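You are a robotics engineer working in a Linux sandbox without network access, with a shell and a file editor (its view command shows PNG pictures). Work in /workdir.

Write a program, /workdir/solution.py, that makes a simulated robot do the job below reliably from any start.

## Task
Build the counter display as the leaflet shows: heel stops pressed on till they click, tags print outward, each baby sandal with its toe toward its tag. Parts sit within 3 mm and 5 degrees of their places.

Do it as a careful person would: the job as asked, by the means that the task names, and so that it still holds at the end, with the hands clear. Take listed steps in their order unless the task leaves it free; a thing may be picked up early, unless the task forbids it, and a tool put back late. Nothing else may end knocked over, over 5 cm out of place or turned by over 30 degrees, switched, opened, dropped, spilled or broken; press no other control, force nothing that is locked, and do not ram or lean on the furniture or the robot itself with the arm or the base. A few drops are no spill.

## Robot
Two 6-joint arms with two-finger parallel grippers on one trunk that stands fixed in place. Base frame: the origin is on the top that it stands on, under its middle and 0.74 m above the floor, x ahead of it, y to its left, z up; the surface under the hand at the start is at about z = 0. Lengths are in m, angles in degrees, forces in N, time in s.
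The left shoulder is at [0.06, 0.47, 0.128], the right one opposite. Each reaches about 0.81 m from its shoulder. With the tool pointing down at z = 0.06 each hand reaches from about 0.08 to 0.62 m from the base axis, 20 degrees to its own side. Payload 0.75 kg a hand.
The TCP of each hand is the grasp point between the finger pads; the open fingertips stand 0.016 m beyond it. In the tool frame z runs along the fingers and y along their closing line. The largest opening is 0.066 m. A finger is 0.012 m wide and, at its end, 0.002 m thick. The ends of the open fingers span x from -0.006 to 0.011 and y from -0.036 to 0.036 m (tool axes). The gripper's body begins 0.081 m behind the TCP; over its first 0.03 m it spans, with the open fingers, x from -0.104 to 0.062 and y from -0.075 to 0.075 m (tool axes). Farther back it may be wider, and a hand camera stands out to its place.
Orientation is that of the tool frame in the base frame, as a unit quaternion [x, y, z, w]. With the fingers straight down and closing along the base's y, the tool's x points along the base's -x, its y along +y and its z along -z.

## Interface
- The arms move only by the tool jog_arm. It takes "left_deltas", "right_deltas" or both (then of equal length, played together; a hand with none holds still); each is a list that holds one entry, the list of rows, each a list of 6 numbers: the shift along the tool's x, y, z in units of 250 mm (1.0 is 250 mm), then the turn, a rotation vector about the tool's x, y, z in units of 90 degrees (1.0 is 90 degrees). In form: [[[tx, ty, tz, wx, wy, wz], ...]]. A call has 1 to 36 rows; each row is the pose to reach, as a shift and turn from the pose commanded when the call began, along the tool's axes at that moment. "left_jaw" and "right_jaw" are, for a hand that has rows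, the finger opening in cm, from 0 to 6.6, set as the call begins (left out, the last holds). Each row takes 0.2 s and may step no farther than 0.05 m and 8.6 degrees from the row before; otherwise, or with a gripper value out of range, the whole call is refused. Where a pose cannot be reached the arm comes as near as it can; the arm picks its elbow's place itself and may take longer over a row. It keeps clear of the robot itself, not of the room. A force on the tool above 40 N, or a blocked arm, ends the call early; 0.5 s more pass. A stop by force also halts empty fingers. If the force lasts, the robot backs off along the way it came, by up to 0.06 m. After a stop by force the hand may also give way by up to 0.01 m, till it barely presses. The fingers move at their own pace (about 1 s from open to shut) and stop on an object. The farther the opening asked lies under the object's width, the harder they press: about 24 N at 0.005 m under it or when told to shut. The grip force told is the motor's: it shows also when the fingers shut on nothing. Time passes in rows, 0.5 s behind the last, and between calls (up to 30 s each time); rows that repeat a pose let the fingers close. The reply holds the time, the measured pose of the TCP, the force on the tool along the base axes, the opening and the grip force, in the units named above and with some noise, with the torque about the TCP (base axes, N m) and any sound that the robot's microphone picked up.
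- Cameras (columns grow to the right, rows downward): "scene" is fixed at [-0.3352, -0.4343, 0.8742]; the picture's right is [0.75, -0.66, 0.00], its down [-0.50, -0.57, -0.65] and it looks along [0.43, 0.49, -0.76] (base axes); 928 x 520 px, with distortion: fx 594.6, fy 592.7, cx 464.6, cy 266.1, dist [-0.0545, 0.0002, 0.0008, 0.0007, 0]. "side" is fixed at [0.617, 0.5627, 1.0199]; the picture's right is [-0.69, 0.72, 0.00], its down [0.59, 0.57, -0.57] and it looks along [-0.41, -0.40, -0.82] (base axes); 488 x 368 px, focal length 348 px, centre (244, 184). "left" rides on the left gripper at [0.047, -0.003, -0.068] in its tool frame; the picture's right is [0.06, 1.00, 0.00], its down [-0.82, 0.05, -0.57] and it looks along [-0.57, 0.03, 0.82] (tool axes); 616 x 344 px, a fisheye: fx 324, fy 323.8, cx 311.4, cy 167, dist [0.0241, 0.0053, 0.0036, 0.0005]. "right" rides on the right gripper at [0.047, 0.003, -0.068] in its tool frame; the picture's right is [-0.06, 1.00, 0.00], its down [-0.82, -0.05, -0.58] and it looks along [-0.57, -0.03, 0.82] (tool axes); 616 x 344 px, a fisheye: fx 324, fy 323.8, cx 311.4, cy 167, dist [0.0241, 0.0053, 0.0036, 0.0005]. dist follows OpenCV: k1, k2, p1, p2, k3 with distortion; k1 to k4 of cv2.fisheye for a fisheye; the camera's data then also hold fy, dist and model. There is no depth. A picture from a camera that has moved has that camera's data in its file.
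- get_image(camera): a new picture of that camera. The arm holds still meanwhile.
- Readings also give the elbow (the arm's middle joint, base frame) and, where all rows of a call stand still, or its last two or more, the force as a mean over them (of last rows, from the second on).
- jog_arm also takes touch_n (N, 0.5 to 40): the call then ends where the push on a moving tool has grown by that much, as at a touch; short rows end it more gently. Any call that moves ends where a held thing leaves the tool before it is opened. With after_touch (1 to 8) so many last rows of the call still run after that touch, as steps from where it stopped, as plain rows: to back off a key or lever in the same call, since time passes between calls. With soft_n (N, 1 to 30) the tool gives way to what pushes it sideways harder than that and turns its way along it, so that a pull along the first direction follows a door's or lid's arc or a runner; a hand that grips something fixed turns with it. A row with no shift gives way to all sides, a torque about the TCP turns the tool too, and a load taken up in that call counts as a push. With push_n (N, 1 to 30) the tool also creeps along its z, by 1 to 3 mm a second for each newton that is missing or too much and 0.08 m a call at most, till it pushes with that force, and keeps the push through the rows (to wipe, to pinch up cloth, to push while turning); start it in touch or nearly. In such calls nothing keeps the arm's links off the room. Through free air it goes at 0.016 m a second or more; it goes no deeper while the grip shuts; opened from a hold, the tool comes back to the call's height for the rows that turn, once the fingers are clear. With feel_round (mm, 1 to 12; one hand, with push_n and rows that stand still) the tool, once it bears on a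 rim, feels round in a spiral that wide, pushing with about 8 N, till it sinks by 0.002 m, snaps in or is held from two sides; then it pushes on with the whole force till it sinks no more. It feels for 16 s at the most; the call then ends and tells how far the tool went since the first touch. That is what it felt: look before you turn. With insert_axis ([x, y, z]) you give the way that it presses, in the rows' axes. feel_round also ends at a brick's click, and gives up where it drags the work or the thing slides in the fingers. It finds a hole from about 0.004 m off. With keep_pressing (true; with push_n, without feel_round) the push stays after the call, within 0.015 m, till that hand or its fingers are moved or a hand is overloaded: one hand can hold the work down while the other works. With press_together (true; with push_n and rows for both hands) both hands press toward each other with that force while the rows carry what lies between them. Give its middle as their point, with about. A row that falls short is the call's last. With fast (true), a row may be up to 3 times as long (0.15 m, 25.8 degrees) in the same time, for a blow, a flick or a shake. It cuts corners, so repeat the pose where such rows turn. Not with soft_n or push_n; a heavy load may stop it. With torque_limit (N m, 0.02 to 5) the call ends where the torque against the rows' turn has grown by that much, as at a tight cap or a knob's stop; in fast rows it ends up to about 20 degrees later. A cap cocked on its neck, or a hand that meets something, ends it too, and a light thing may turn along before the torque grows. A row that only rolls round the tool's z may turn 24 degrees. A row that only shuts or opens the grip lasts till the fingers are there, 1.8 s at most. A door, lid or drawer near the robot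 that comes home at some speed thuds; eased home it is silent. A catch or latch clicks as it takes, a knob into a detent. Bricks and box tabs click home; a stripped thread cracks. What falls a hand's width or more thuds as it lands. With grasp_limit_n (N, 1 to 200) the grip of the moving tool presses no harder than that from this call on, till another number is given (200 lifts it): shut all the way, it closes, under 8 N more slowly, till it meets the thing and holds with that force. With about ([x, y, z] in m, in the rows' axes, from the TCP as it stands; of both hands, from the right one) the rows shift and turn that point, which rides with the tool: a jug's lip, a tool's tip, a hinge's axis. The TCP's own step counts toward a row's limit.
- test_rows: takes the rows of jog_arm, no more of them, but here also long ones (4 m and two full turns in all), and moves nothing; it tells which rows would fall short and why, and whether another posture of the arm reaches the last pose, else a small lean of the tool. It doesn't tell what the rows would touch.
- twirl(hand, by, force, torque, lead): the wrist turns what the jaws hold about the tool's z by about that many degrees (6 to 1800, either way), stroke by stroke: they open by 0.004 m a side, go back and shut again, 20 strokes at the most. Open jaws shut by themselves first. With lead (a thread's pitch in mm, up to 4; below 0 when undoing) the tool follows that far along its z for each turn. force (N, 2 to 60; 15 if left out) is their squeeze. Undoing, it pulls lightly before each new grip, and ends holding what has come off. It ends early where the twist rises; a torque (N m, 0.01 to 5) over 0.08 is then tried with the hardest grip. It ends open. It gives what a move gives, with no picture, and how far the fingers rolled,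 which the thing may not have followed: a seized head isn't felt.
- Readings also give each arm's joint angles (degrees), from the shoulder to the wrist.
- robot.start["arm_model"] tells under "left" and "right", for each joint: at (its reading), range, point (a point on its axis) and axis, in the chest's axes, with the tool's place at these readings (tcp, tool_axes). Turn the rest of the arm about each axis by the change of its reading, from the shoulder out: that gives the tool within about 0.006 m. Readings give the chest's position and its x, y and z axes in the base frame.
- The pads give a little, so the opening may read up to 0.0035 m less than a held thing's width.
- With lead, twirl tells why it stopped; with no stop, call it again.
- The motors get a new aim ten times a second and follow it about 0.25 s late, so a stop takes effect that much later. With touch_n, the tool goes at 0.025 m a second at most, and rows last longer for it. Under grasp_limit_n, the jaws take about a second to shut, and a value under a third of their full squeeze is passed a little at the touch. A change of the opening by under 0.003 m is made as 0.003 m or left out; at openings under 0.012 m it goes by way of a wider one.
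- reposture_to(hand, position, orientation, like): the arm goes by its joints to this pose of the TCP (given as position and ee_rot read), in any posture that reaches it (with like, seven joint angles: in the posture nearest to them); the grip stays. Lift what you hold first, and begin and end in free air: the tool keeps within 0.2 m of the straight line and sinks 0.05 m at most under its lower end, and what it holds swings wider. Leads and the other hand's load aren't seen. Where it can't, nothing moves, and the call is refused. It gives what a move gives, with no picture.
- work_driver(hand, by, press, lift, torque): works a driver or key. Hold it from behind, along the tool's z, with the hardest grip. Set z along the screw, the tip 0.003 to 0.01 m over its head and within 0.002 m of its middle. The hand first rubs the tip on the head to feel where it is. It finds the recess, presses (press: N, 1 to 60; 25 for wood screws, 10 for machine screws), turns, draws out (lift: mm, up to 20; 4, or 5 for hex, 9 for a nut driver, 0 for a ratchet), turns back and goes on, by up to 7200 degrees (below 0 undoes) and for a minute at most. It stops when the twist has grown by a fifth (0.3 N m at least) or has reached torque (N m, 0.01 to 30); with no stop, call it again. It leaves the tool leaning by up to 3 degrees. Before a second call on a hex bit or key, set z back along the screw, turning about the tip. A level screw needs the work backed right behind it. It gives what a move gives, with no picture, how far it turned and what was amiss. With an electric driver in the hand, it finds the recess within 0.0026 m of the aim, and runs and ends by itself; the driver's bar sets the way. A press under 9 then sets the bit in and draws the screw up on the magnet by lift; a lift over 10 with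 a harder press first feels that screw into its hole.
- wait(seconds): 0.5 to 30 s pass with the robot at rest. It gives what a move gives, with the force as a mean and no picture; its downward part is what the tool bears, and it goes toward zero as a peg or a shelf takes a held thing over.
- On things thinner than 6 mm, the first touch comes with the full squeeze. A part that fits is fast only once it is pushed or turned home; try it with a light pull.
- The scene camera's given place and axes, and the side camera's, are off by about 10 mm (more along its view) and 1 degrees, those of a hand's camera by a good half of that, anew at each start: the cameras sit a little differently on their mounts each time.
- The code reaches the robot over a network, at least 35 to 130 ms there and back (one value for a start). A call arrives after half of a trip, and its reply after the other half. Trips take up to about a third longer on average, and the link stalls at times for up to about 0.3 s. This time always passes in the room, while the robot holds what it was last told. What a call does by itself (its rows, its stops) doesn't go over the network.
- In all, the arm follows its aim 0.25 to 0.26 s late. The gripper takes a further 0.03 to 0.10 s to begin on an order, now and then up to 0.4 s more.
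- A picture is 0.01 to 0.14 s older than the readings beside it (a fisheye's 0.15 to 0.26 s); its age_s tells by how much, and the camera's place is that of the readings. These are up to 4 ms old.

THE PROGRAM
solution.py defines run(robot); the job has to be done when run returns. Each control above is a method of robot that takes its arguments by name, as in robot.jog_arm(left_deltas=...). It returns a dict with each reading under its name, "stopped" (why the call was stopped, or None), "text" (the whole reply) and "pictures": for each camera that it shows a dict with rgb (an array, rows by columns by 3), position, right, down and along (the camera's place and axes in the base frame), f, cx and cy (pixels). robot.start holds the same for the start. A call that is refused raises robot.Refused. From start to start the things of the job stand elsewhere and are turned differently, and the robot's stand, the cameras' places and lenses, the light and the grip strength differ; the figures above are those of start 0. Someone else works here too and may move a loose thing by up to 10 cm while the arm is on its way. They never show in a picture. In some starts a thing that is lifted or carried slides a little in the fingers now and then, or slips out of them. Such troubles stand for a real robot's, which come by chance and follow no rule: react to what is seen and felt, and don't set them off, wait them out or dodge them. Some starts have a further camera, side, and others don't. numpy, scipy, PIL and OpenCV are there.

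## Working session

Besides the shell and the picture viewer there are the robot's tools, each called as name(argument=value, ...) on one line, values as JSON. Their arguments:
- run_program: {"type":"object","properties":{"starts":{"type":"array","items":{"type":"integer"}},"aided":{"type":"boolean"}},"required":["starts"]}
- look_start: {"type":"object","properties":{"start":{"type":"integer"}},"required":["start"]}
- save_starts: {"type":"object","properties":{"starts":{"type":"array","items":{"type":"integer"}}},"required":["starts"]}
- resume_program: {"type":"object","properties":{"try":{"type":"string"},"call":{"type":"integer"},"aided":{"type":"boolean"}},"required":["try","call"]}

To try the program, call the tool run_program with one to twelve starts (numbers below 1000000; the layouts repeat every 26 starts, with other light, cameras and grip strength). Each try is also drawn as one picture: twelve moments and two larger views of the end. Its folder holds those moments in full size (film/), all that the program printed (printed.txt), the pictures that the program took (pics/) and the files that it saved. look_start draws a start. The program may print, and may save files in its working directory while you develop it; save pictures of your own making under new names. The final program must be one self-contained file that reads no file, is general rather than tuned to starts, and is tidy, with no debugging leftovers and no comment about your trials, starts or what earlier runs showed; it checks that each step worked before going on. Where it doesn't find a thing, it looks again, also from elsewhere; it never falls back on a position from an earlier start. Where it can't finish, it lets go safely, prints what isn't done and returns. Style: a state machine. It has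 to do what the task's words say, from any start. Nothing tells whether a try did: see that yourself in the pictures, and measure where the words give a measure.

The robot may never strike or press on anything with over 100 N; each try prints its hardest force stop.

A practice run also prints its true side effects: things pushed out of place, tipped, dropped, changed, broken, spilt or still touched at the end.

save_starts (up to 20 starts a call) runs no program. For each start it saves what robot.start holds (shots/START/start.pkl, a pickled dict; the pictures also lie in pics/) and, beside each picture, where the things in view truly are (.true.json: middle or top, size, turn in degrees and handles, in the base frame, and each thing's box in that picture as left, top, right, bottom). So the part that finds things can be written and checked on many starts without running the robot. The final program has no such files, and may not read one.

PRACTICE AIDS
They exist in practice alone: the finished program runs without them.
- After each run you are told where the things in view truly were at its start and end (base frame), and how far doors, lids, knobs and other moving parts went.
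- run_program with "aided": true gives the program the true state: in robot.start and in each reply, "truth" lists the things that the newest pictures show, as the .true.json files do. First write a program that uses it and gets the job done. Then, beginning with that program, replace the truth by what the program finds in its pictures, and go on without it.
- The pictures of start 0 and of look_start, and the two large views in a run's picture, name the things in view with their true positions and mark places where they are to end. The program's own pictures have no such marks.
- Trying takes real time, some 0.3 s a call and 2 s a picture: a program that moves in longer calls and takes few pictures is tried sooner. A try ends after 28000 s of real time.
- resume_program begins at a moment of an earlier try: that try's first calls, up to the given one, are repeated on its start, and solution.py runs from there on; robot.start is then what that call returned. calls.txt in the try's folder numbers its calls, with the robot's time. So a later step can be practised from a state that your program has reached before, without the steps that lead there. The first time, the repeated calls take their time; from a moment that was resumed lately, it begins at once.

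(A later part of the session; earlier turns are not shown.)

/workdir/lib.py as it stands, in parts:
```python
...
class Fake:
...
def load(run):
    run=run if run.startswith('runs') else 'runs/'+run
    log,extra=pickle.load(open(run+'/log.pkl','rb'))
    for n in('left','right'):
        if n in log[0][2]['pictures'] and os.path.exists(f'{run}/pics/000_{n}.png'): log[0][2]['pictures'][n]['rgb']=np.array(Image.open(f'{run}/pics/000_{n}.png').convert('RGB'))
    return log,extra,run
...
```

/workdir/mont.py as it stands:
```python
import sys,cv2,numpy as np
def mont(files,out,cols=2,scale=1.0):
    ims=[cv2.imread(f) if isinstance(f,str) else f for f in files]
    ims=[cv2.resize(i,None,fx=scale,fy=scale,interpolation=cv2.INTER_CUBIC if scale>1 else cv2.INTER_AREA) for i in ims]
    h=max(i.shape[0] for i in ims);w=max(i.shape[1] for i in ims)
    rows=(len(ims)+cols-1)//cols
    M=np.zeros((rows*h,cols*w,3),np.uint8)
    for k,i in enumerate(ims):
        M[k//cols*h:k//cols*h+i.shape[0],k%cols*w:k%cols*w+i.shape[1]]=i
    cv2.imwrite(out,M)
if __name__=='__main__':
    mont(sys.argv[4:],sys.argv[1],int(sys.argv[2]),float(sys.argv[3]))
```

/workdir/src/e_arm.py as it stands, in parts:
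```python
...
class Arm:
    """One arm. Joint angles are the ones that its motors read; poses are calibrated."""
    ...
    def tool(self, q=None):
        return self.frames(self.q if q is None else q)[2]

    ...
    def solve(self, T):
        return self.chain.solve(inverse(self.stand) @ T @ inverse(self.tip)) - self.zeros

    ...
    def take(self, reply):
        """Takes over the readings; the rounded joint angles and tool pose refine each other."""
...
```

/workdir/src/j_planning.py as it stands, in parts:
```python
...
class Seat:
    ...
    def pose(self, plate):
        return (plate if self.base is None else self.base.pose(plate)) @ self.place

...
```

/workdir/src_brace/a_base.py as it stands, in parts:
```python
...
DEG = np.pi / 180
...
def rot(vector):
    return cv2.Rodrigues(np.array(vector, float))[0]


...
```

```bash
cd /workdir; cut -c1-170 runs/016_start21/notes.txt | tail -150
```

```text
181 t322   down 6 [-1.5  0.9 -2.2] 2.2
182 t323   down 0 [-0.1 -0.1 -0.1] 2.2
183 t324   grip 0.0244 33.1 [ 0.6  0.2 -0. ]
185 t327   hold v51 33/42 [-0.3 -0.  -0.2  0.1 -0.3 -0. ]
187 t331   hold v52 36/43 [-0.2 -0.  -0.  -0.  -0.2  0. ]
187 t331   seat v52 3/3 [ 0.3  0.   0.1 -0.  -0.   0. ]
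189 t333    miss [ 1.  -0.2] h 5.2 [-1.1 -4.7  0.2  0.6 -1.6  0.1]
190 t334    miss [-0.6  1.1] h 4.4 [-1.1 -4.9  0.7  2.9  2.1  0.5]
191 t336    miss [0.1 1.4] h 5.7 [ 0.2 -5.2 -1.1 -2.3  4.   2.2]
192 t337    miss [ 0.4 -0.8] h 6.9 [ 0.8 -5.4 -1.5 -2.6 -0.5  3.2]
193 t338    miss [-1.7 -1.8] h 5.7 [ 1.1 -5.4  0.9  2.4 -3.   2.2]
194 t339    miss [0.2 1.5] h 5.7 [-0.3 -5.7 -0.1 -0.3  3.1 -4.9]
195 t340    miss [ 1.6 -2.1] h 7.3 [-0.3 -5.5 -0.7 -0.2 -5.5 -1.9]
196 t341    miss [-0.2  0.8] h 6.1 [-0.3 -5.9 -0.2 -0.   2.1  3.1]
197 t343    sink 10.6 -> 5.5 [-3.4, 8.3, 4.7]
198 t344    sink 5.5 -> -7.3 [-1.2, 2.1, 2.3]
199 t346   set [ 1.2 -1.4 -0.  -0.1 -0.1  0. ] [4.5, -8.4, 5.1] 32.8
203 t351   seat v53 0/0 [0. 0. 0. 0. 0. 0.]
203 t351   verify tall post v53 20/20 [ 0.7 -0.9 -0.8  0.2  0.1 -0. ]
203 t351 MOVE tall post (336.4 303.5 -0.5 | 0.1 0.0 7.3) -> tall post in the right column left tilt 15 15 open 40 cost 0.0 0.0
205 t354   confirm v54 44/44 [ 1.1  0.   0.6  0.1 -0.  -0. ]
206 t355   down 63 [ 0.3 -0.8  0.9] 3.3
207 t356   down 54 [-0.8 -0.9 -1.2] 2.9
208 t358   down 6 [ 1.5 -2.8 -2.3] 3.5
209 t359   down 0 [ 0.3  0.8 -0.3] -0.7
210 t361   grip 0.0244 32.8 [ 0.3  1.  -0.3]
212 t363   hold v55 42/47 [-0.6  0.2 -0.9  1.   0.3 -0.3]
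215 t371   hold v56 36/48 [-0.8  0.2  0.7  0.1  0.5 -0. ]
215 t371   seat v56 28/28 [ 0.1 -0.1  0.1  0.   0.  -0. ]
217 t374    miss [ 0.6 -0.2] h -0.3 [-0.8  0.6 -0.5  0.5 -0.3 -0.9]
218 t375    miss [0.9 0.2] h 3.0 [-0.2 -2.5 -0.7 -1.5  0.6  1.1]
219 t376    miss [-0.4  0.1] h 3.1 [ 0.9 -3.2  0.2 -1.4  0.3  2.1]
220 t378    sink 7.6 -> 4.3 [1.2, -3.4, 2.1]
221 t379    sink 4.3 -> 3.9 [-1.4, 5.8, 2.4]
222 t381    sink 3.9 -> -4.6 [-1.3, 4.1, 0.4]
223 t382   set [-1.   0.8 -0.8  0.2  0.2 -0.1] [2.3, -11.4, 2.1] 33.0
227 t387   seat v57 25/25 [ 0.1 -0.2  0.1  0.  -0.  -0.1]
227 t387   verify tall post v57 33/42 [ 0.7 -0.6 -0.8 -0.2 -0.4 -0. ]
227 t387 MOVE shelf (313.5 486.0 0.6 | 0.0 -0.0 -35.2) -> shelf in the left column left tilt 0 0 open 66 cost 0.1 0.1
229 t392   confirm v58 50/52 [1.5 0.  0.6 0.  0.  0.1]
230 t394   down 28 [1.3 0.7 0.4] 3.0
231 t395   down 19 [-0.3  0.2 -0.4] 3.0
232 t396   down 6 [-0.  -1.7  0.2] 3.4
233 t397   down 0 [0.1 0.2 0.6] 3.4
234 t398   grip 0.057 33.0 [-0.   0.2  0.5]
236 t400   hold v59 44/48 [-0.2  0.  -0.1 -0.   0.  -0.1]
238 t406   hold v60 42/48 [-0.2  0.  -0.1  0.1  0.1  0. ]
238 t406   seat v60 12/12 [ 0.6  0.6 -0.1  0.  -0.  -0. ]
240 t408    miss [0.5 1.2] h 5.9 [ -0.6 -10.1   3.7  -1.7  -2.8   0.6]
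241 t409    miss [-0.7  1.8] h 6.4 [-0.4 -9.9  2.4 -0.   1.9 -3.6]
242 t410    miss [ 0.8 -0.9] h 8.9 [-0.4 -9.9 -2.6  0.1  0.4  0.3]
243 t412    miss [ 0.5 -0.6] h 7.3 [-0.2 -9.4 -0.2  0.2 -1.8  0.3]
244 t413    miss [ 0.3 -0.4] h 7.0 [-0.2 -9.4  0.5  0.2 -1.9  0.6]
245 t414    sink 11.5 -> 0.5 [-0.1, 0.1, 0.7]
246 t416    sink 0.5 -> -1.6 [-1.0, 2.6, 1.2]
247 t417   set [ 0.5 -1.2  0.5 -0.  -0.1 -0.2] [2.1, -2.8, 4.0] 32.9
251 t422   seat v61 30/30 [ 0.8  0.3  0.   0.  -0.  -0. ]
251 t422   verify shelf v61 50/54 [ 0.4 -1.4  0.3  0.1  0.3 -0.2]
251 t422 MOVE shelf (270.7 197.5 0.3 | -0.1 -0.1 -4.0) -> shelf in the middle column left tilt 0 0 open 66 cost 0.1 0.1
253 t425   confirm v62 52/52 [ 1.1 -0.4  0.2  0.   0.1  0. ]
254 t426   down 28 [-0.7 -0.  -0.3] 2.9
255 t428   down 19 [ 0.5 -0.1 -0.4] 1.9
256 t429   down 6 [-0.5  1.2 -2. ] 2.1
257 t430   down 0 [ 0.1  0.3 -1.1] 3.0
258 t431   grip 0.057 33.2 [ 0.4 -0.1 -1.2]
260 t433   hold v63 43/48 [-0.6 -0.   0.2  0.   0.   0.1]
262 t438   hold v64 37/48 [-0.3 -0.   0.1 -0.1 -0.   0. ]
262 t438   seat v64 12/12 [-0.   0.8 -0.3  0.  -0.  -0. ]
264 t440    miss [0.3 0.4] h 6.9 [-0.5 -9.3  2.6 -0.  -2.1 -1. ]
265 t442    sink 11.4 -> 5.7 [1.1, -1.8, 2.8]
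266 t443    sink 5.7 -> -2.5 [-2.7, 4.1, 0.8]
267 t444   set [ 0.6  0.2  0.5 -0.2  0.   0.1] [4.9, -10.9, 3.0] 32.8
271 t448   seat v65 15/15 [ 0.4  0.7 -0.1  0.  -0.  -0. ]
271 t448   verify shelf v65 50/54 [ 0.4 -0.1  0.1  0.   0.5  0.1]
271 t448 MOVE shelf (204.8 307.5 -0.4 | 0.1 -0.0 0.9) -> relay (64.0 -176.0 0.0 | 0.0 0.0 75.0) left tilt 20 20 open 66 cost 0.2 0.9
273 t453   confirm v66 56/59 [ 1.4 -0.1  1.2  0.   0.1  0.1]
274 t454   down 28 [0.9 0.5 0.5] 4.1
275 t456   down 19 [-0.9  1.4 -0.1] 2.1
276 t457   down 6 [-1.3  0.6 -1.2] 2.9
277 t458   down 0 [-1.  -0.1  0.2] 2.5
278 t460   grip 0.057 32.9 [-1.4  0.1 -0.2]
280 t461   hold v67 38/44 [-0.7  0.  -0.  -0.   0.3 -0.2]
283 t471   hold v68 40/44 [-0.3  0.   0.2 -0.2 -0.3  0.1]
285 t474    miss [0.2 0.9] h 2.4 [-0.5 -2.7  0.8  0.6  1.9 -6.5]
286 t475    sink 2.9 -> -0.4 [0.6, 0.0, 1.5]
286 t475   set [ 0.8  0.1 -0.9 -0.2 -0.4 -0.7] [0.6, 0.0, 1.5] 32.8
290 t479   confirm v69 54/56 [ 0.5  0.4 -1.3  0.   0.  -0.3]
290 t479 MOVE shelf (64.5 -175.6 -1.3 | 0.0 0.0 74.7) -> shelf in the right column right tilt 0 0 open 66 cost 0.0 0.1
294 t490   confirm v70 50/52 [ 0.1 -0.3  1.4 -0.  -0.   0.1]
295 t492   down 27 [1.4 0.2 0.3] 2.9
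296 t493   down 18 [-0.6  0.4 -0.7] 3.2
297 t494   down 6 [ 0.4 -1.  -0.6] 3.5
298 t495   down 0 [ 0.2 -1.3 -1.6] 8.6
299 t497   grip 0.057 33.0 [ 0.6 -1.2 -1.5]
301 t498   hold v71 45/50 [-0.4  0.1 -0.3  0.1 -0.1 -0.2]
303 t504   hold v72 32/50 [-0.3 -0.   0.   0.1  0.1  0. ]
303 t504   seat v72 0/0 [0. 0. 0. 0. 0. 0.]
305 t507    miss [-0.4  0. ] h 4.9 [ 0.6 -4.2 -3.2 -0.2  4.3  2.3]
306 t509    sink 9.4 -> -2.1 [-2.4, -4.7, -2.4]
307 t510   set [ 0.6  0.7  0.9 -0.   0.2 -0.2] [3.4, 4.9, 5.5] 33.3
311 t514   seat v73 3/3 [ 0.4  0.   0.1  0.  -0.  -0. ]
311 t514   verify shelf v73 51/54 [ 0.2  0.4  0.9 -0.2  0.1 -0.4]
311 t514 MOVE heel stop (355.6 -338.3 -1.3 | 0.0 -0.0 11.5) -> heel stop in the left column right tilt 20 20 open 34 cost 0.1 0.6
313 t520   confirm v74 27/30 [ 1.1  1.2 -0.2  0.  -0.  -0. ]
314 t521   down 31 [-0.1 -0.  -0.2] 2.7
315 t522   down 22 [-1.1  0.5  0.2] 3.5
316 t523   down 6 [-0.7  0.1 -0.9] 3.1
317 t525   down 0 [-0.3 -1.1 -0.2] 3.6
318 t526   grip 0.0183 33.5 [-1.7  2.8 -0.6]
320 t528   hold v75 13/16 [-0.7 -0.1 -0.6  0.  -0.8 -0. ]
323 t535   hold v76 16/16 [ 0.1  0.  -0.  -0.  -0.3  0. ]
323 t535   seat v76 28/38 [ 0.2 -0.4  0.2 -0.   0.  -0.3]
325 t538    miss [ 1.9 -1.5] h 8.4 [-2.5 -8.9  2.2  1.  -0.6  3.5]
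326 t539    miss [ 0.4 -0. ] h 13.8 [-0.6 -9.5 -6.3  1.   4.8  2.5]
327 t540    sink 18.3 -> 7.4 [-1.1, -1.0, 1.3]
328 t542    sink 7.4 -> -0.5 [2.0, 1.8, 3.5]
329 t542   hold v77 12/17 [ 5.2  0.4 -6.3 -0.2 -0.1  0.1]
329 t542   set [-5.4 -4.7  8.3 -0.   0.1 -0.1] [2.0, 1.8, 3.5] 3.7
331 t544   hold v78 16/16 [-4.7 -0.4  5.3  0.1 -3.  -0.1]
331 t544   seat v78 32/39 [-0.3 -0.4  0.5  0.   0.  -0.5]
333 t546    miss [-0.2 -0.6] h -2.0 [-0.7 -2.1  7.4  1.6 -3.7  2.6]
334 t548    miss [ 0.  -0.9] h 2.7 [ -0.6 -10.4  15.5   0.7  -9.5  -1.4]
335 t549    miss [ 1.4 -0.3] h 13.3 [ -0.8 -10.7  -2.6  -1.2   0.7  -1.4]
336 t550    miss [-0.3 -0.5] h 9.4 [  0.4 -13.7  10.   -1.1  -5.9   0.6]
337 t552    sink 13.9 -> 14.7 [-5.6, -12.0, -1.7]
338 t553    sink 14.7 -> 0.9 [1.7, 2.8, 2.0]
339 t555    sink 0.9 -> -2.7 [-0.7, -0.7, 2.8]
340 t555   hold v79 13/16 [-0.5  0.1  0.6 -0.1 -2.2  0. ]
340 t555   set [ 0.3  0.5  1.3  1.1 -1.1 -0. ] [-0.7, -0.7, 2.8] 2.6
344 t559   seat v80 24/26 [-0.2 -0.2  0.2 -0.   0.  -0.5]
344 t559   verify heel stop v80 29/30 [ 0.8  0.7 -0.1  0.2 -0.1  0. ]
344 t559   seat v80 1/1 [-0. -0. -0. -0.  0.  0.]
344 t559   verify shelf v80 24/28 [-0.7 -1.5  3.1 -0.3  2.   0.2]
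344 t559 PRESS right (38.0 2.0 36.1 | -160.0 18.9 -83.3) 0.36796764321137215
346 t562   seat v81 28/47 [-0.8  0.6  0.7 -0.1  0.1 -0.7]
348 t564    miss [-0.7  1. ] h 7.2 [ 0.6 -7.6  2.6  0.6 -4.7 -0.4]
349 t565    miss [-1.   0.1] h 7.8 [ 0.7 -8.2  1.7  0.7 -0.7 -0.3]
350 t567    sink 8.8 -> 7.5 [0.8, 1.9, 1.7]
351 t568    sink 7.5 -> 3.2 [-2.4, -5.8, 2.3]
352 t570    sink 3.2 -> 3.1 [-1.5, -3.1, 5.3]
353 t572    sink 3.1 -> 3.0 [-2.1, -5.7, 6.5]
354 t573    sink 3.0 -> 3.3 [-3.8, -7.8, 9.5]
355 t574   press [ 1.   3.7  1.5  0.1 -0.4  0.5] [-1.3, -1.3, 15.3] [-0.13, -0.24, 0.04] 0.0659
356 t576   ! jog_arm None heard: snap
356 t576   press [0.9 2.9 1.  0.1 0.  0.1] [-0.6, 0.2, 20.8] [-0.04, -0.4, -0.01] 0.0655
359 t579   seat v82 40/50 [-0.9  1.1  0.4 -0.1  0.  -0.3]
359 t579   verify heel stop v82 28/30 [ 1.3  0.3 -0.6  0.1 -0.7  0. ]
359 t579   seat v82 0/0 [0. 0. 0. 0. 0. 0.]
359 t579   verify shelf v82 46/52 [-0.4  0.8  1.1 -1.6  0.3 -0. ]
359 t579 END cpu 54
```

```bash
cd /workdir
grep -n "MOVE\|TROUBLE\|set \[" runs/016_start0/notes.txt | cut -c1-190; echo; awk '/MOVE heel stop/{f=1} f' runs/016_start0/notes.txt | cut -c1-200
```

```text
2:71 t148 MOVE green tag (473.8 23.3 0.5 | -0.0 0.1 -135.1) -> relay (592.0 532.0 0.0 | 0.0 0.0 0.0) left tilt 15 15 open 23 cost 0.0 0.3
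10:81 t179 MOVE green tag (473.1 23.9 31.5 | -0.6 -0.0 -135.2) -> relay (160.0 -104.0 0.0 | 0.0 0.0 -105.0) left tilt 14 14 open 23 cost 0.0 0.2
14:86 t189   set [-0.   0.9 -0.7 -0.4  0.1  0.1] [-1.5, 5.7, 0.1] 24.4
16:90 t193 MOVE short post (468.1 130.2 0.4 | -0.0 -0.0 2.2) -> short post in the left column left tilt 0 0 open 40 cost 0.0 0.0
31:108 t219   set [ 0.1 -0.5  2.6 -0.4 -0.4 -0.2] [-0.4, -0.1, 2.8] 24.3
34:112 t224 MOVE short post (485.7 299.5 0.3 | -0.0 -0.0 6.2) -> short post in the left column left tilt 30 30 open 40 cost 0.5 0.0
49:130 t251   set [-0.3  0.2  0.3  0.2  0.1  0. ] [-0.9, 0.7, 7.3] 24.0
52:134 t256 MOVE medium post (418.3 486.6 -0.9 | 0.0 -0.1 -0.1) -> medium post in the middle column left tilt 0 0 open 40 cost 0.2 0.0
66:151 t284   set [ 0.9 -0.5  0.1  0.2  0.1 -0. ] [0.7, 0.1, 12.6] 24.3
69:155 t289 MOVE medium post (408.0 421.5 0.2 | 0.2 0.0 -48.6) -> medium post in the middle column left tilt 15 15 open 40 cost 0.0 0.0
82:170 t312   set [ 0.4  1.8 15.5  0.1 -0.1  0.1] [-3.5, 6.1, 10.1] 23.8
87:176 t320   set [-0.3 -0.7  0.4 -0.1  0.  -0.1] [-1.0, 1.1, 8.8] 24.0
90:180 t324 MOVE tall post (481.0 418.7 0.5 | 0.0 -0.0 -22.4) -> tall post in the right column left tilt 15 15 open 40 cost 0.0 0.0
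104:197 t352   set [ 0.6 -0.6  0.7  0.1  0.1  0. ] [3.5, -6.5, 2.7] 24.0
107:201 t357 MOVE tall post (472.3 352.4 1.3 | -0.1 -0.1 3.9) -> tall post in the right column left tilt 0 0 open 40 cost 0.0 0.0
120:217 t383   set [ 0.9 -1.1 -0.2 -0.1  0.1 -0.3] [2.1, -4.0, 11.6] 24.1
123:221 t388 MOVE shelf (279.4 415.3 0.7 | 0.1 0.1 6.0) -> shelf in the left column left tilt 0 0 open 66 cost 0.0 0.1
131:229 t402 TROUBLE the left arm was stopped: stopped in row 5 (left hand): the held thing left the tool; the commanded pose is now the measured one
141:238 t417 MOVE shelf (279.0 414.8 -0.2 | 0.1 -0.0 6.0) -> shelf in the left column left tilt 0 0 open 66 cost 0.0 0.1
149:246 t430 TROUBLE the left arm was stopped: stopped in row 5 (left hand): the held thing left the tool; the commanded pose is now the measured one
160:257 t448 MOVE shelf (277.6 410.7 -0.1 | 0.1 0.0 5.1) -> shelf in the left column left tilt 0 0 open 66 cost 0.0 0.1
172:272 t471   set [ 0.2 -0.   0.6 -0.   0.2 -0.2] [2.7, -2.3, 5.7] 24.3
175:276 t476 MOVE shelf (191.8 301.8 0.4 | 0.1 -0.0 -1.4) -> shelf in the middle column left tilt 0 0 open 66 cost 0.1 0.1
195:299 t507   set [-0.  -2.8  3.5 -0.5 -0.2 -0.4] [0.6, -3.0, 4.6] 23.5
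201:306 t515   set [ 0.5 -0.1  0.4 -0.2  0.1 -0.1] [1.4, -0.9, 13.1] 24.6
204:310 t520 MOVE shelf (222.0 560.1 0.6 | 0.1 0.0 171.0) -> shelf in the right column left tilt 10 10 open 66 cost 0.1 0.4
212:319 t533 MOVE shelf (223.5 560.1 40.7 | -0.1 9.9 170.6) -> shelf in the right column left tilt 20 20 open 66 cost 0.1 0.5
222:331 t555   set [ 0.2 -0.6  0.8 -0.2  0.  -0.2] [4.5, -11.1, 1.4] 24.0
225:335 t559 MOVE heel stop (375.7 -224.4 -0.5 | 0.0 -0.0 5.6) -> relay (124.0 88.0 0.0 | 0.0 0.0 75.0) right tilt 0 0 open 34 cost 0.0 0.0
236:350 t590   set [ 0.3 -0.1 -2.6 -0.2 -0.1  0.2] [-1.2, -9.5, -0.4] 23.8
238:354 t594 MOVE heel stop (124.2 87.8 0.2 | -0.0 -0.0 75.0) -> heel stop in the left column left tilt 0 0 open 34 cost 0.0 0.0
254:374 t627   set [-0.   0.4  2.4  0.2  0.1 -0. ] [-4.5, 1.7, 1.2] 2.5
259:378 t632 MOVE shelf (321.5 184.1 67.7 | -0.1 2.6 -0.5) -> shelf in the left column left tilt 3 0 open 66 cost 1.0 1.5
271:392 t650   set [0.6 0.2 0.6 0.2 0.3 0.2] [-0.3, 0.5, 9.7] 23.5

335 t559 MOVE heel stop (375.7 -224.4 -0.5 | 0.0 -0.0 5.6) -> relay (124.0 88.0 0.0 | 0.0 0.0 75.0) right tilt 0 0 open 34 cost 0.0 0.0
338 t571   confirm v85 23/31 [ 0.5 -0.2 -1.1  0.  -0.   0. ]
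339 t572   down 31 [-0.  -0.1 -0.1] 2.3
340 t573   down 22 [-0.6 -0.1 -0.2] 2.0
341 t575   down 6 [-1.5 -0.7 -0.9] 2.8
342 t576   down 0 [-0.9 -0.2 -0.4] 6.6
343 t577   grip 0.019 24.3 [-0.7 -0.6 -0.4]
345 t579   hold v86 14/14 [-0.7 -0.3 -0.1  0.  -0.  -0. ]
347 t586   hold v87 12/15 [-0.7  0.1  0.9 -0.2 -1.6 -0. ]
349 t588    miss [0.7 1.3] h 6.8 [ 0.1 -5.1 -3.5 -1.8 -0.5 -1.9]
350 t590    sink 7.3 -> -2.1 [-1.2, -9.5, -0.4]
350 t590   set [ 0.3 -0.1 -2.6 -0.2 -0.1  0.2] [-1.2, -9.5, -0.4] 23.8
354 t594   confirm v88 20/31 [ 0.2 -0.2  0.2  0.  -0.   0. ]
354 t594 MOVE heel stop (124.2 87.8 0.2 | -0.0 -0.0 75.0) -> heel stop in the left column left tilt 0 0 open 34 cost 0.0 0.0
357 t605   confirm v89 24/32 [ 0.2 -1.8 -2.5 -0.  -0.  -0.2]
358 t607   down 31 [ 0.8 -0.6 -0.1] 2.6
359 t608   down 22 [ 0.9 -0.4 -1.5] 3.0
360 t609   down 6 [-0.4  0.6 -2.1] 2.7
361 t610   down 0 [-0.5  0.2 -0.4] 10.3
362 t612   grip 0.019 23.7 [ 1.8  1.  -0.5]
364 t613   hold v90 13/14 [-0.6 -0.  -0.5  0.2 -0.4  0. ]
367 t620   hold v91 14/14 [ 0.1  0.1 -0.1  0.2 -0.2  0. ]
367 t620   seat v91 18/22 [ 0.3 -0.7  0.4 -0.   0.   0.1]
369 t622    miss [ 1.4 -2. ] h 7.6 [ 0.6 -6.4 -5.3  0.3  0.6 -0.6]
370 t623    miss [-0.2 -0.8] h 4.3 [ 0.7 -6.4  1.3  0.3 -2.6  1.2]
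371 t624    miss [-0.7 -0.3] h 4.5 [ 0.8 -6.6  1.2  0.2 -0.6  1.2]
372 t626    miss [-0.4  0.1] h 5.6 [-0.  -6.6 -0.9  0.4  2.1 -0.1]
373 t627    sink 10.1 -> -1.7 [-4.5, 1.7, 1.2]
374 t627   hold v92 11/14 [-0.1  0.   0.3 -0.1 -0.7 -0. ]
374 t627   set [-0.   0.4  2.4  0.2  0.1 -0. ] [-4.5, 1.7, 1.2] 2.5
378 t632   seat v93 22/28 [ 0.1 -0.3  0.6 -0.   0.   0.3]
378 t632   verify heel stop v93 27/31 [ 0.8 -0.5 -3.4 -0.4 -0.6 -0. ]
378 t632   seat v93 6/6 [ 0.2  0.2  0.1  0.  -0.  -0. ]
378 t632   verify shelf v93 23/27 [-0.   0.6  3.8 -0.1  2.6 -0.4]
378 t632 MOVE shelf (321.5 184.1 67.7 | -0.1 2.6 -0.5) -> shelf in the left column left tilt 3 0 open 66 cost 1.0 1.5
380 t636   confirm v94 46/50 [ 0.4 -0.3 -3.   0.2 -2.2  0.5]
381 t637   down 25 [ 0.1  1.2 -3.3] -1.1
382 t638   down 16 [-0.3  0.7 -0. ] 1.2
383 t639   down 6 [-2.1  1.3  2.1] 3.4
384 t640   down 0 [-1.4 -1.2 -1.6] 2.2
385 t642   grip 0.0571 24.1 [-1.3 -1.1 -1.7]
387 t644   hold v95 42/48 [ 0.3  0.   0.1 -0.1 -0.3 -0.4]
387 t644   seat v95 2/2 [ 0.4 -0.   0.2  0.  -0.  -0. ]
389 t646    miss [ 0.4 -0.6] h 7.5 [ -0.1 -11.4   0.5   0.6  -2.5  -2. ]
390 t648    miss [-0.2  0. ] h 6.7 [ -0.1 -10.4   0.7   0.5  -0.6   0.1]
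391 t649    sink 11.2 -> -1.4 [-1.2, 0.8, -0.2]
392 t650   set [0.6 0.2 0.6 0.2 0.3 0.2] [-0.3, 0.5, 9.7] 23.5
396 t656   seat v96 19/20 [ 0.1  0.6  0.2 -0.   0.  -0. ]
396 t656   verify shelf v96 47/50 [ 0.5 -0.2  0.6  0.1  0.3  0.3]
396 t656 PRESS left (38.2 -5.1 35.5 | 160.9 9.5 86.7) 0.16411467904330007
398 t660   seat v97 32/44 [ 0.2 -1.   0.5  0.1  0.   0.5]
400 t663    miss [-0.3  0.6] h 8.7 [ -0.4 -13.3   3.2  -0.4  -3.   -1.7]
401 t664    sink 9.7 -> 3.0 [-1.4, 0.3, 7.4]
402 t666   press [ 0.5  0.3  1.4 -0.2 -0.4 -0.4] [-1.9, 1.9, 10.1] [-0.09, -0.3, 0.0] 0.0659
403 t667   press [ 0.6  0.7  1.3 -0.1 -0.2 -0.8] [-0.2, -0.4, 15.7] [-0.01, -0.55, -0.04] 0.0659
404 t669   ! jog_arm None heard: snap
404 t669   press [-0.1  1.4  0.7  0.1  0.1 -0.9] [-1.7, 0.2, 18.1] [0.04, -0.57, -0.11] 0.0659
407 t672   seat v98 27/38 [-0.6  0.9  0.8  0.   0.  -0.2]
407 t672   verify heel stop v98 29/30 [ 1.  -1.  -2.  -0.5  0.5  0. ]
407 t672   seat v98 10/10 [ 0.2 -0.   0.2  0.   0.  -0.1]
407 t672   verify shelf v98 30/38 [-0.1  0.8  1.1  0.2  1.  -0.6]
407 t672 END cpu 70
```

```bash
cd /workdir; cat > t11.py <<'EOF'
exec(open('lib.py').read())
def series(run):
    log,extra,_=load(run);arms={n:Arm(Fake(log[0][2]),n) for n in('left','right')};out={n:[] for n in arms}
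    for i,(name,k,r) in enumerate(log[1:],1):
        if name=='get_image': continue
        for n,a in arms.items():
            q0,aim0=a.q,a.aim;a.take(r)
            if name=='reposture_to':
                if k['hand']==n: a.aim=q0
                continue
            if n+'_deltas' in k:
                rows=np.array(k[n+'_deltas'][0]);C=a.chain.tool(a.aim)
                aims=np.array([a.chain.solve(C@pose(w[:3]*.25,rot(w[3:]*np.pi/2))) for w in rows])
                a.aim=aims[-1] if not r['stopped'] else a.q
                out[n].append(dict(i=i,q0=q0,aim0=aim0,aims=aims,q=a.q,f=np.array(r[n+'_force']),stopped=r['stopped'],t=r['t']))
    return out
if __name__=='__main__':
    S=series(sys.argv[1])[sys.argv[2]]
    np.set_printoptions(precision=2,suppress=True,linewidth=220,sign=' ',floatmode='fixed')
    for s in S:
        if int(sys.argv[3])<=s['i']<=int(sys.argv[4]): print(s['i'],len(s['aims']),'daim',(s['aims'][-1]-s['aim0'])/DEG,'dq',(s['q']-s['q0'])/DEG,'lag',(s['aims'][-1]-s['q'])/DEG)
EOF
python3 t11.py 016_start21 left 186 222;python3 t11.py 016_start21 left 238 247; python3 t11.py 016_start21 right 323 354
```

```text
186 17 daim [ 32.77  31.83 -44.28   2.94  12.53  -4.74] dq [ 33.04  30.75 -44.47   1.90  13.09  -4.32] lag [-0.13  0.59 -0.84  0.19 -0.03 -0.02]
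188 3 daim [-0.33  0.93  0.78  0.24 -1.59  0.02] dq [-0.25  0.89  0.09 -0.01 -1.62 -0.01] lag [-0.22  0.62 -0.15  0.43 -0.00  0.00]
189 3 daim [ 0.17 -1.04  2.39  0.14 -2.32  0.48] dq [ 0.01  0.06  2.40  0.20 -2.48  0.22] lag [-0.05 -0.48 -0.16  0.38  0.16  0.27]
190 3 daim [ 0.11  0.00 -0.02 -0.06  0.54 -0.01] dq [-0.00 -0.02  0.05  0.23  0.37  0.03] lag [ 0.06 -0.46 -0.23  0.09  0.32  0.22]
191 3 daim [ 0.11 -0.00 -0.54 -0.33 -0.33 -0.05] dq [ 0.13 -0.03 -0.18 -0.52  0.20  0.17] lag [ 0.04 -0.43 -0.60  0.28 -0.21  0.00]
192 3 daim [-0.02 -0.00  0.43  0.35 -0.40 -0.24] dq [ 0.06 -0.02 -0.04 -0.03 -0.45  0.10] lag [-0.04 -0.41 -0.12  0.66 -0.16 -0.33]
193 3 daim [-0.19 -0.00  0.15  0.26  0.05 -0.32] dq [ 0.03 -0.00  0.23  0.50 -0.25 -0.10] lag [-0.25 -0.41 -0.21  0.41  0.14 -0.55]
194 3 daim [-0.11 -0.00 -0.55 -0.36  0.41 -0.22] dq [-0.14 -0.03 -0.10 -0.27  0.61 -0.71] lag [-0.23 -0.38 -0.66  0.33 -0.05 -0.06]
195 3 daim [ 0.03  0.00  0.01  0.03 -0.42  0.49] dq [-0.01  0.02 -0.06  0.01 -0.86  0.30] lag [-0.19 -0.40 -0.59  0.34  0.38  0.13]
196 3 daim [ 0.03 -0.00  0.42  0.02  0.55  0.19] dq [-0.00 -0.04  0.04  0.01  0.76  0.50] lag [-0.16 -0.36 -0.21  0.35  0.17 -0.18]
197 5 daim [ 0.00  2.07 -0.00  0.00  0.00  0.00] dq [ 0.02  0.44  0.10  0.07 -0.20  0.00] lag [-0.18  1.27 -0.32  0.28  0.37 -0.19]
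198 5 daim [-0.00  0.61 -0.00  0.00  0.00 -0.00] dq [-0.06  1.21 -0.00  0.10 -0.01 -0.09] lag [-0.11  0.67 -0.32  0.18  0.38 -0.09]
199 4 daim [ 0.17 -1.28  2.03 -0.21 -2.99 -0.04] dq [ 0.09 -0.22  1.23 -0.39 -2.28  0.01] lag [-0.04 -0.38  0.48  0.37 -0.34 -0.14]
200 3 daim [ 0.00 -0.05 -0.60  0.07  0.22  0.00] dq [-0.00 -0.04  0.06 -0.00 -0.02 -0.00] lag [-0.03 -0.39 -0.18  0.44 -0.10 -0.14]
201 3 daim [ 0.00  0.00  0.00  0.00  0.00  0.00] dq [ 0.00 -0.03  0.01  0.00 -0.01  0.00] lag [-0.04 -0.36 -0.19  0.44 -0.09 -0.14]
202 8 daim [ -0.23  -1.52 -12.88   0.66  14.06  -0.97] dq [ -0.05  -0.64 -12.90   0.79  14.30  -0.81] lag [-0.22 -1.24 -0.16  0.32 -0.33 -0.30]
204 13 daim [-32.77 -47.20  66.82  -0.29  -3.74   4.57] dq [-33.07 -48.71  67.21   0.62  -4.21   3.70] lag [ 0.08  0.27 -0.55 -0.59  0.14  0.57]
206 3 daim [ 0.25  2.00  1.06 -0.74 -2.35  0.66] dq [ 0.24  1.09  1.00 -0.89 -2.46  0.99] lag [ 0.10  1.18 -0.49 -0.44  0.25  0.24]
207 3 daim [-0.16  0.81  1.31  0.28 -1.73 -0.27] dq [-0.13  0.80  1.40  0.47 -1.80 -0.40] lag [ 0.07  1.20 -0.58 -0.63  0.32  0.37]
208 6 daim [  0.25   4.20   5.93  -0.80 -10.07   1.05] dq [  0.09   4.99   5.33  -0.17 -10.12   0.22] lag [ 0.24  0.41  0.03 -1.26  0.37  1.20]
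209 3 daim [-0.00 -1.10  1.19 -0.70 -1.25  0.79] dq [ 0.01 -0.17  1.11 -1.05 -1.06  1.17] lag [ 0.23 -0.53  0.11 -0.91  0.19  0.82]
210 3 daim [ 0.00  0.00  0.00  0.00 -0.00  0.00] dq [-0.04 -0.01  0.01  0.03  0.01 -0.09] lag [ 0.27 -0.52  0.10 -0.94  0.18  0.91]
211 8 daim [ -0.26  -6.40 -10.27   1.00  16.27  -1.46] dq [-0.21 -6.65 -8.98  0.30 15.67 -0.69] lag [ 0.22 -0.27 -1.19 -0.25  0.77  0.14]
213 15 daim [ 18.47  31.90 -53.00  -0.19  21.66   0.94] dq [ 18.75  30.70 -53.06  -0.33  22.06   1.08] lag [-0.07  0.93 -1.12 -0.10  0.37 -0.00]
214 15 daim [ 24.30  19.25 -13.75  -1.19  -5.62   3.58] dq [ 24.44  19.65 -15.10  -1.68  -5.08   3.53] lag [-0.21  0.53  0.22  0.39 -0.18  0.05]
216 4 daim [-0.06 -0.96  3.08  0.04 -2.83  0.41] dq [ 0.00  0.09  2.83  0.02 -2.76  0.48] lag [-0.27 -0.52  0.47  0.41 -0.24 -0.02]
217 3 daim [-0.06 -0.86  2.97 -0.06 -2.97  0.26] dq [-0.13  0.04  2.92 -0.00 -2.99  0.11] lag [-0.20 -1.42  0.53  0.35 -0.21  0.12]
218 3 daim [ 0.20 -0.46  0.05 -0.05  0.03  0.09] dq [ 0.06 -0.31 -0.02 -0.21  0.09  0.20] lag [-0.05 -1.57  0.60  0.51 -0.27  0.02]
219 3 daim [ 0.02 -0.15  0.07  0.34 -0.06 -0.33] dq [ 0.11 -0.07  0.10  0.02 -0.03  0.10] lag [-0.14 -1.64  0.58  0.83 -0.31 -0.41]
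220 5 daim [ 0.00  1.96 -0.00  0.00  0.00 -0.00] dq [ 0.02  0.01  0.60 -0.05 -0.48  0.08] lag [-0.16  0.30 -0.02  0.88  0.18 -0.50]
221 5 daim [ 0.00  0.53  0.00  0.00 -0.00  0.00] dq [ 0.00  0.05 -0.03  0.00  0.08  0.00] lag [-0.17  0.78  0.01  0.88  0.10 -0.50]
222 5 daim [ 0.00  0.49 -0.00  0.00  0.00  0.00] dq [-0.10  0.81  0.02  0.42  0.10 -0.07] lag [-0.06  0.45 -0.01  0.46 -0.00 -0.43]
239 3 daim [-0.30  0.92  1.63 -0.43 -2.17 -0.03] dq [-0.36  0.87  1.11 -0.30 -2.07 -0.07] lag [-0.04  0.50  0.52 -0.15 -0.35 -0.01]
240 3 daim [ 0.25 -0.03  1.72  0.27 -2.43  0.04] dq [ 0.20  0.02  2.09  0.00 -2.71  0.11] lag [ 0.01  0.45  0.15  0.12 -0.07 -0.07]
241 3 daim [ 0.06 -0.00 -0.89  0.17  0.65 -0.32] dq [ 0.02  0.01 -0.13  0.17  0.47 -0.42] lag [ 0.05  0.44 -0.61  0.13  0.11  0.03]
242 3 daim [ 0.04  0.00 -0.24  0.00 -0.33  0.36] dq [ 0.00  0.01 -0.50  0.02 -0.15  0.39] lag [ 0.09  0.43 -0.35  0.11 -0.06 -0.00]
243 3 daim [ 0.04 -0.00  0.59 -0.01 -0.04 -0.03] dq [ 0.02  0.05  0.24  0.00 -0.21 -0.00] lag [ 0.11  0.38 -0.00  0.10  0.11 -0.03]
244 3 daim [ 0.02  0.00  0.02 -0.02  0.41 -0.03] dq [ 0.00 -0.01  0.07  0.00 -0.01  0.03] lag [ 0.13  0.39 -0.05  0.08  0.54 -0.09]
245 5 daim [ 0.00  1.73  0.00  0.00 -0.00 -0.00] dq [ 0.03  1.42  0.02  0.01  0.12 -0.11] lag [ 0.10  0.70 -0.07  0.07  0.42  0.02]
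246 5 daim [-0.00  0.33  0.00  0.00  0.00  0.00] dq [ 0.01  0.26  0.04  0.01  0.20  0.08] lag [ 0.09  0.76 -0.11  0.06  0.22 -0.05]
247 4 daim [-0.03 -1.16  1.03 -0.03 -2.04 -0.02] dq [ 0.05 -0.04  0.35 -0.12 -1.32 -0.10] lag [ 0.01 -0.35  0.57  0.15 -0.49  0.02]
324 3 daim [-0.42 -2.30  5.15  0.53 -3.55  0.60] dq [-0.48 -1.31  6.29  0.38 -4.31  0.18] lag [-0.12 -2.34  1.59  0.44 -0.96  0.46]
325 3 daim [ 0.25 -1.22  1.97 -0.36 -2.17  0.63] dq [-0.00 -1.38  2.18 -0.11 -2.23  0.98] lag [ 0.13 -2.18  1.37  0.19 -0.89  0.11]
326 3 daim [ 0.25  0.00 -0.74 -0.10  0.44 -0.39] dq [ 0.19 -0.06 -0.84 -0.00  0.55 -0.11] lag [ 0.19 -2.12  1.48  0.09 -1.00 -0.18]
327 5 daim [ 0.00  2.66 -0.00  0.00  0.00  0.00] dq [ 0.12  0.68  0.68 -0.41 -0.61  0.01] lag [ 0.07 -0.14  0.79  0.50 -0.39 -0.18]
328 5 daim [ 0.00  0.77 -0.00 -0.00  0.00  0.00] dq [-0.02  0.53  0.37  0.20 -0.30 -0.02] lag [ 0.09  0.11  0.42  0.30 -0.10 -0.17]
330 4 daim [-0.10 -0.92 -6.25  0.50  5.49 -0.61] dq [-0.01  0.44 -7.20  0.31  6.38 -0.78] lag [-0.00 -1.24  1.37  0.49 -1.00  0.00]
332 4 daim [-0.40  6.47 -9.00  1.05  6.42 -0.80] dq [ -0.15   6.64 -10.57   0.89   7.20  -0.81] lag [-0.25 -1.41  2.95  0.66 -1.78  0.01]
333 4 daim [-0.20 -4.04  8.08  0.11 -5.62  0.84] dq [-0.27 -2.69  8.29  0.28 -5.61  0.80] lag [-0.18 -2.76  2.73  0.49 -1.78  0.05]
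334 3 daim [ 0.20 -0.16 -1.27 -0.34  0.74 -0.56] dq [ 0.00 -0.83  0.81 -0.10 -0.58 -0.39] lag [ 0.01 -2.09  0.66  0.25 -0.46 -0.11]
335 3 daim [ 0.06  0.00 -1.55 -0.07  0.95  0.26] dq [-0.02 -0.04 -1.81 -0.19  1.02 -0.01] lag [ 0.10 -2.05  0.92  0.37 -0.53  0.16]
336 3 daim [ 0.08 -0.00  0.78  0.33 -0.39  0.14] dq [ 0.12 -0.30  1.26  0.01 -0.66  0.20] lag [ 0.06 -1.76  0.44  0.69 -0.26  0.10]
337 5 daim [-0.00  1.47 -0.00  0.00  0.00 -0.00] dq [ 0.02  1.26 -2.63  0.20  1.57  0.02] lag [ 0.04 -1.55  3.07  0.49 -1.83  0.08]
338 5 daim [ 0.00  1.44  0.00  0.00  0.00  0.00] dq [-0.06 -0.00  2.49 -0.09 -1.52 -0.01] lag [ 0.10 -0.11  0.58  0.58 -0.31  0.09]
339 5 daim [ 0.00  0.23  0.00 -0.00  0.00 -0.00] dq [ 0.01  0.65 -0.63  0.07  0.40  0.01] lag [ 0.09 -0.52  1.20  0.51 -0.71  0.08]
341 3 daim [-0.00 -1.14  0.34 -0.04 -0.15 -0.00] dq [-0.04  0.00 -0.10  0.03  0.20 -0.01] lag [ 0.13 -1.66  1.65  0.44 -1.05  0.09]
342 3 daim [ 0.00  0.00  0.00  0.00 -0.00  0.00] dq [ 0.12 -0.06  0.51 -0.19 -0.31  0.11] lag [ 0.01 -1.61  1.14  0.63 -0.74 -0.02]
343 4 daim [ -0.04   2.90 -11.75   0.07   8.57  -0.92] dq [-0.03  0.87 -9.90  0.17  7.63 -0.71] lag [-0.00  0.42 -0.72  0.54  0.19 -0.23]
345 10 daim [  4.35 -18.19  38.29  -5.78 -29.96 -40.51] dq [  4.22 -16.02  36.96  -5.76 -29.25 -40.50] lag [ 0.12 -1.74  0.61  0.52 -0.51 -0.24]
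347 3 daim [ 0.30 -1.30  1.40  0.05 -1.42  1.23] dq [ 0.35 -1.45  1.45 -0.02 -1.18  1.09] lag [ 0.07 -1.60  0.57  0.59 -0.75 -0.10]
348 3 daim [-0.05 -0.01  2.02 -0.31 -2.83  0.45] dq [ 0.01 -0.03  2.27 -0.20 -3.30  0.41] lag [ 0.01 -1.57  0.31  0.48 -0.27 -0.06]
349 3 daim [-0.06 -0.00 -0.78 -0.06  0.85  0.04] dq [ 0.01 -0.06 -0.08  0.01  0.40  0.01] lag [-0.05 -1.51 -0.39  0.41  0.17 -0.03]
350 5 daim [ 0.00  1.79 -0.00  0.00  0.00 -0.00] dq [ 0.02  0.44 -0.59 -0.29  0.53  0.19] lag [-0.07 -0.16  0.20  0.70 -0.36 -0.22]
351 5 daim [-0.00  0.80 -0.00  0.00  0.00 -0.00] dq [-0.02  0.37  0.11 -0.03 -0.32 -0.03] lag [-0.05  0.27  0.09  0.73 -0.04 -0.19]
352 5 daim [ 0.00  0.40  0.00 -0.00 -0.00  0.00] dq [-0.02  0.15 -0.23  0.12 -0.00 -0.28] lag [-0.03  0.52  0.32  0.61 -0.04  0.09]
353 5 daim [ 0.00  0.39 -0.00  0.00  0.00 -0.00] dq [ 0.11  0.22 -0.32 -0.30  0.08  0.22] lag [-0.14  0.68  0.63  0.91 -0.12 -0.13]
354 5 daim [ 0.00  0.37  0.00  0.00  0.00  0.00] dq [ 0.07  0.22 -0.40 -0.10  0.09 -0.23] lag [-0.21  0.83  1.04  1.02 -0.21  0.11]
```

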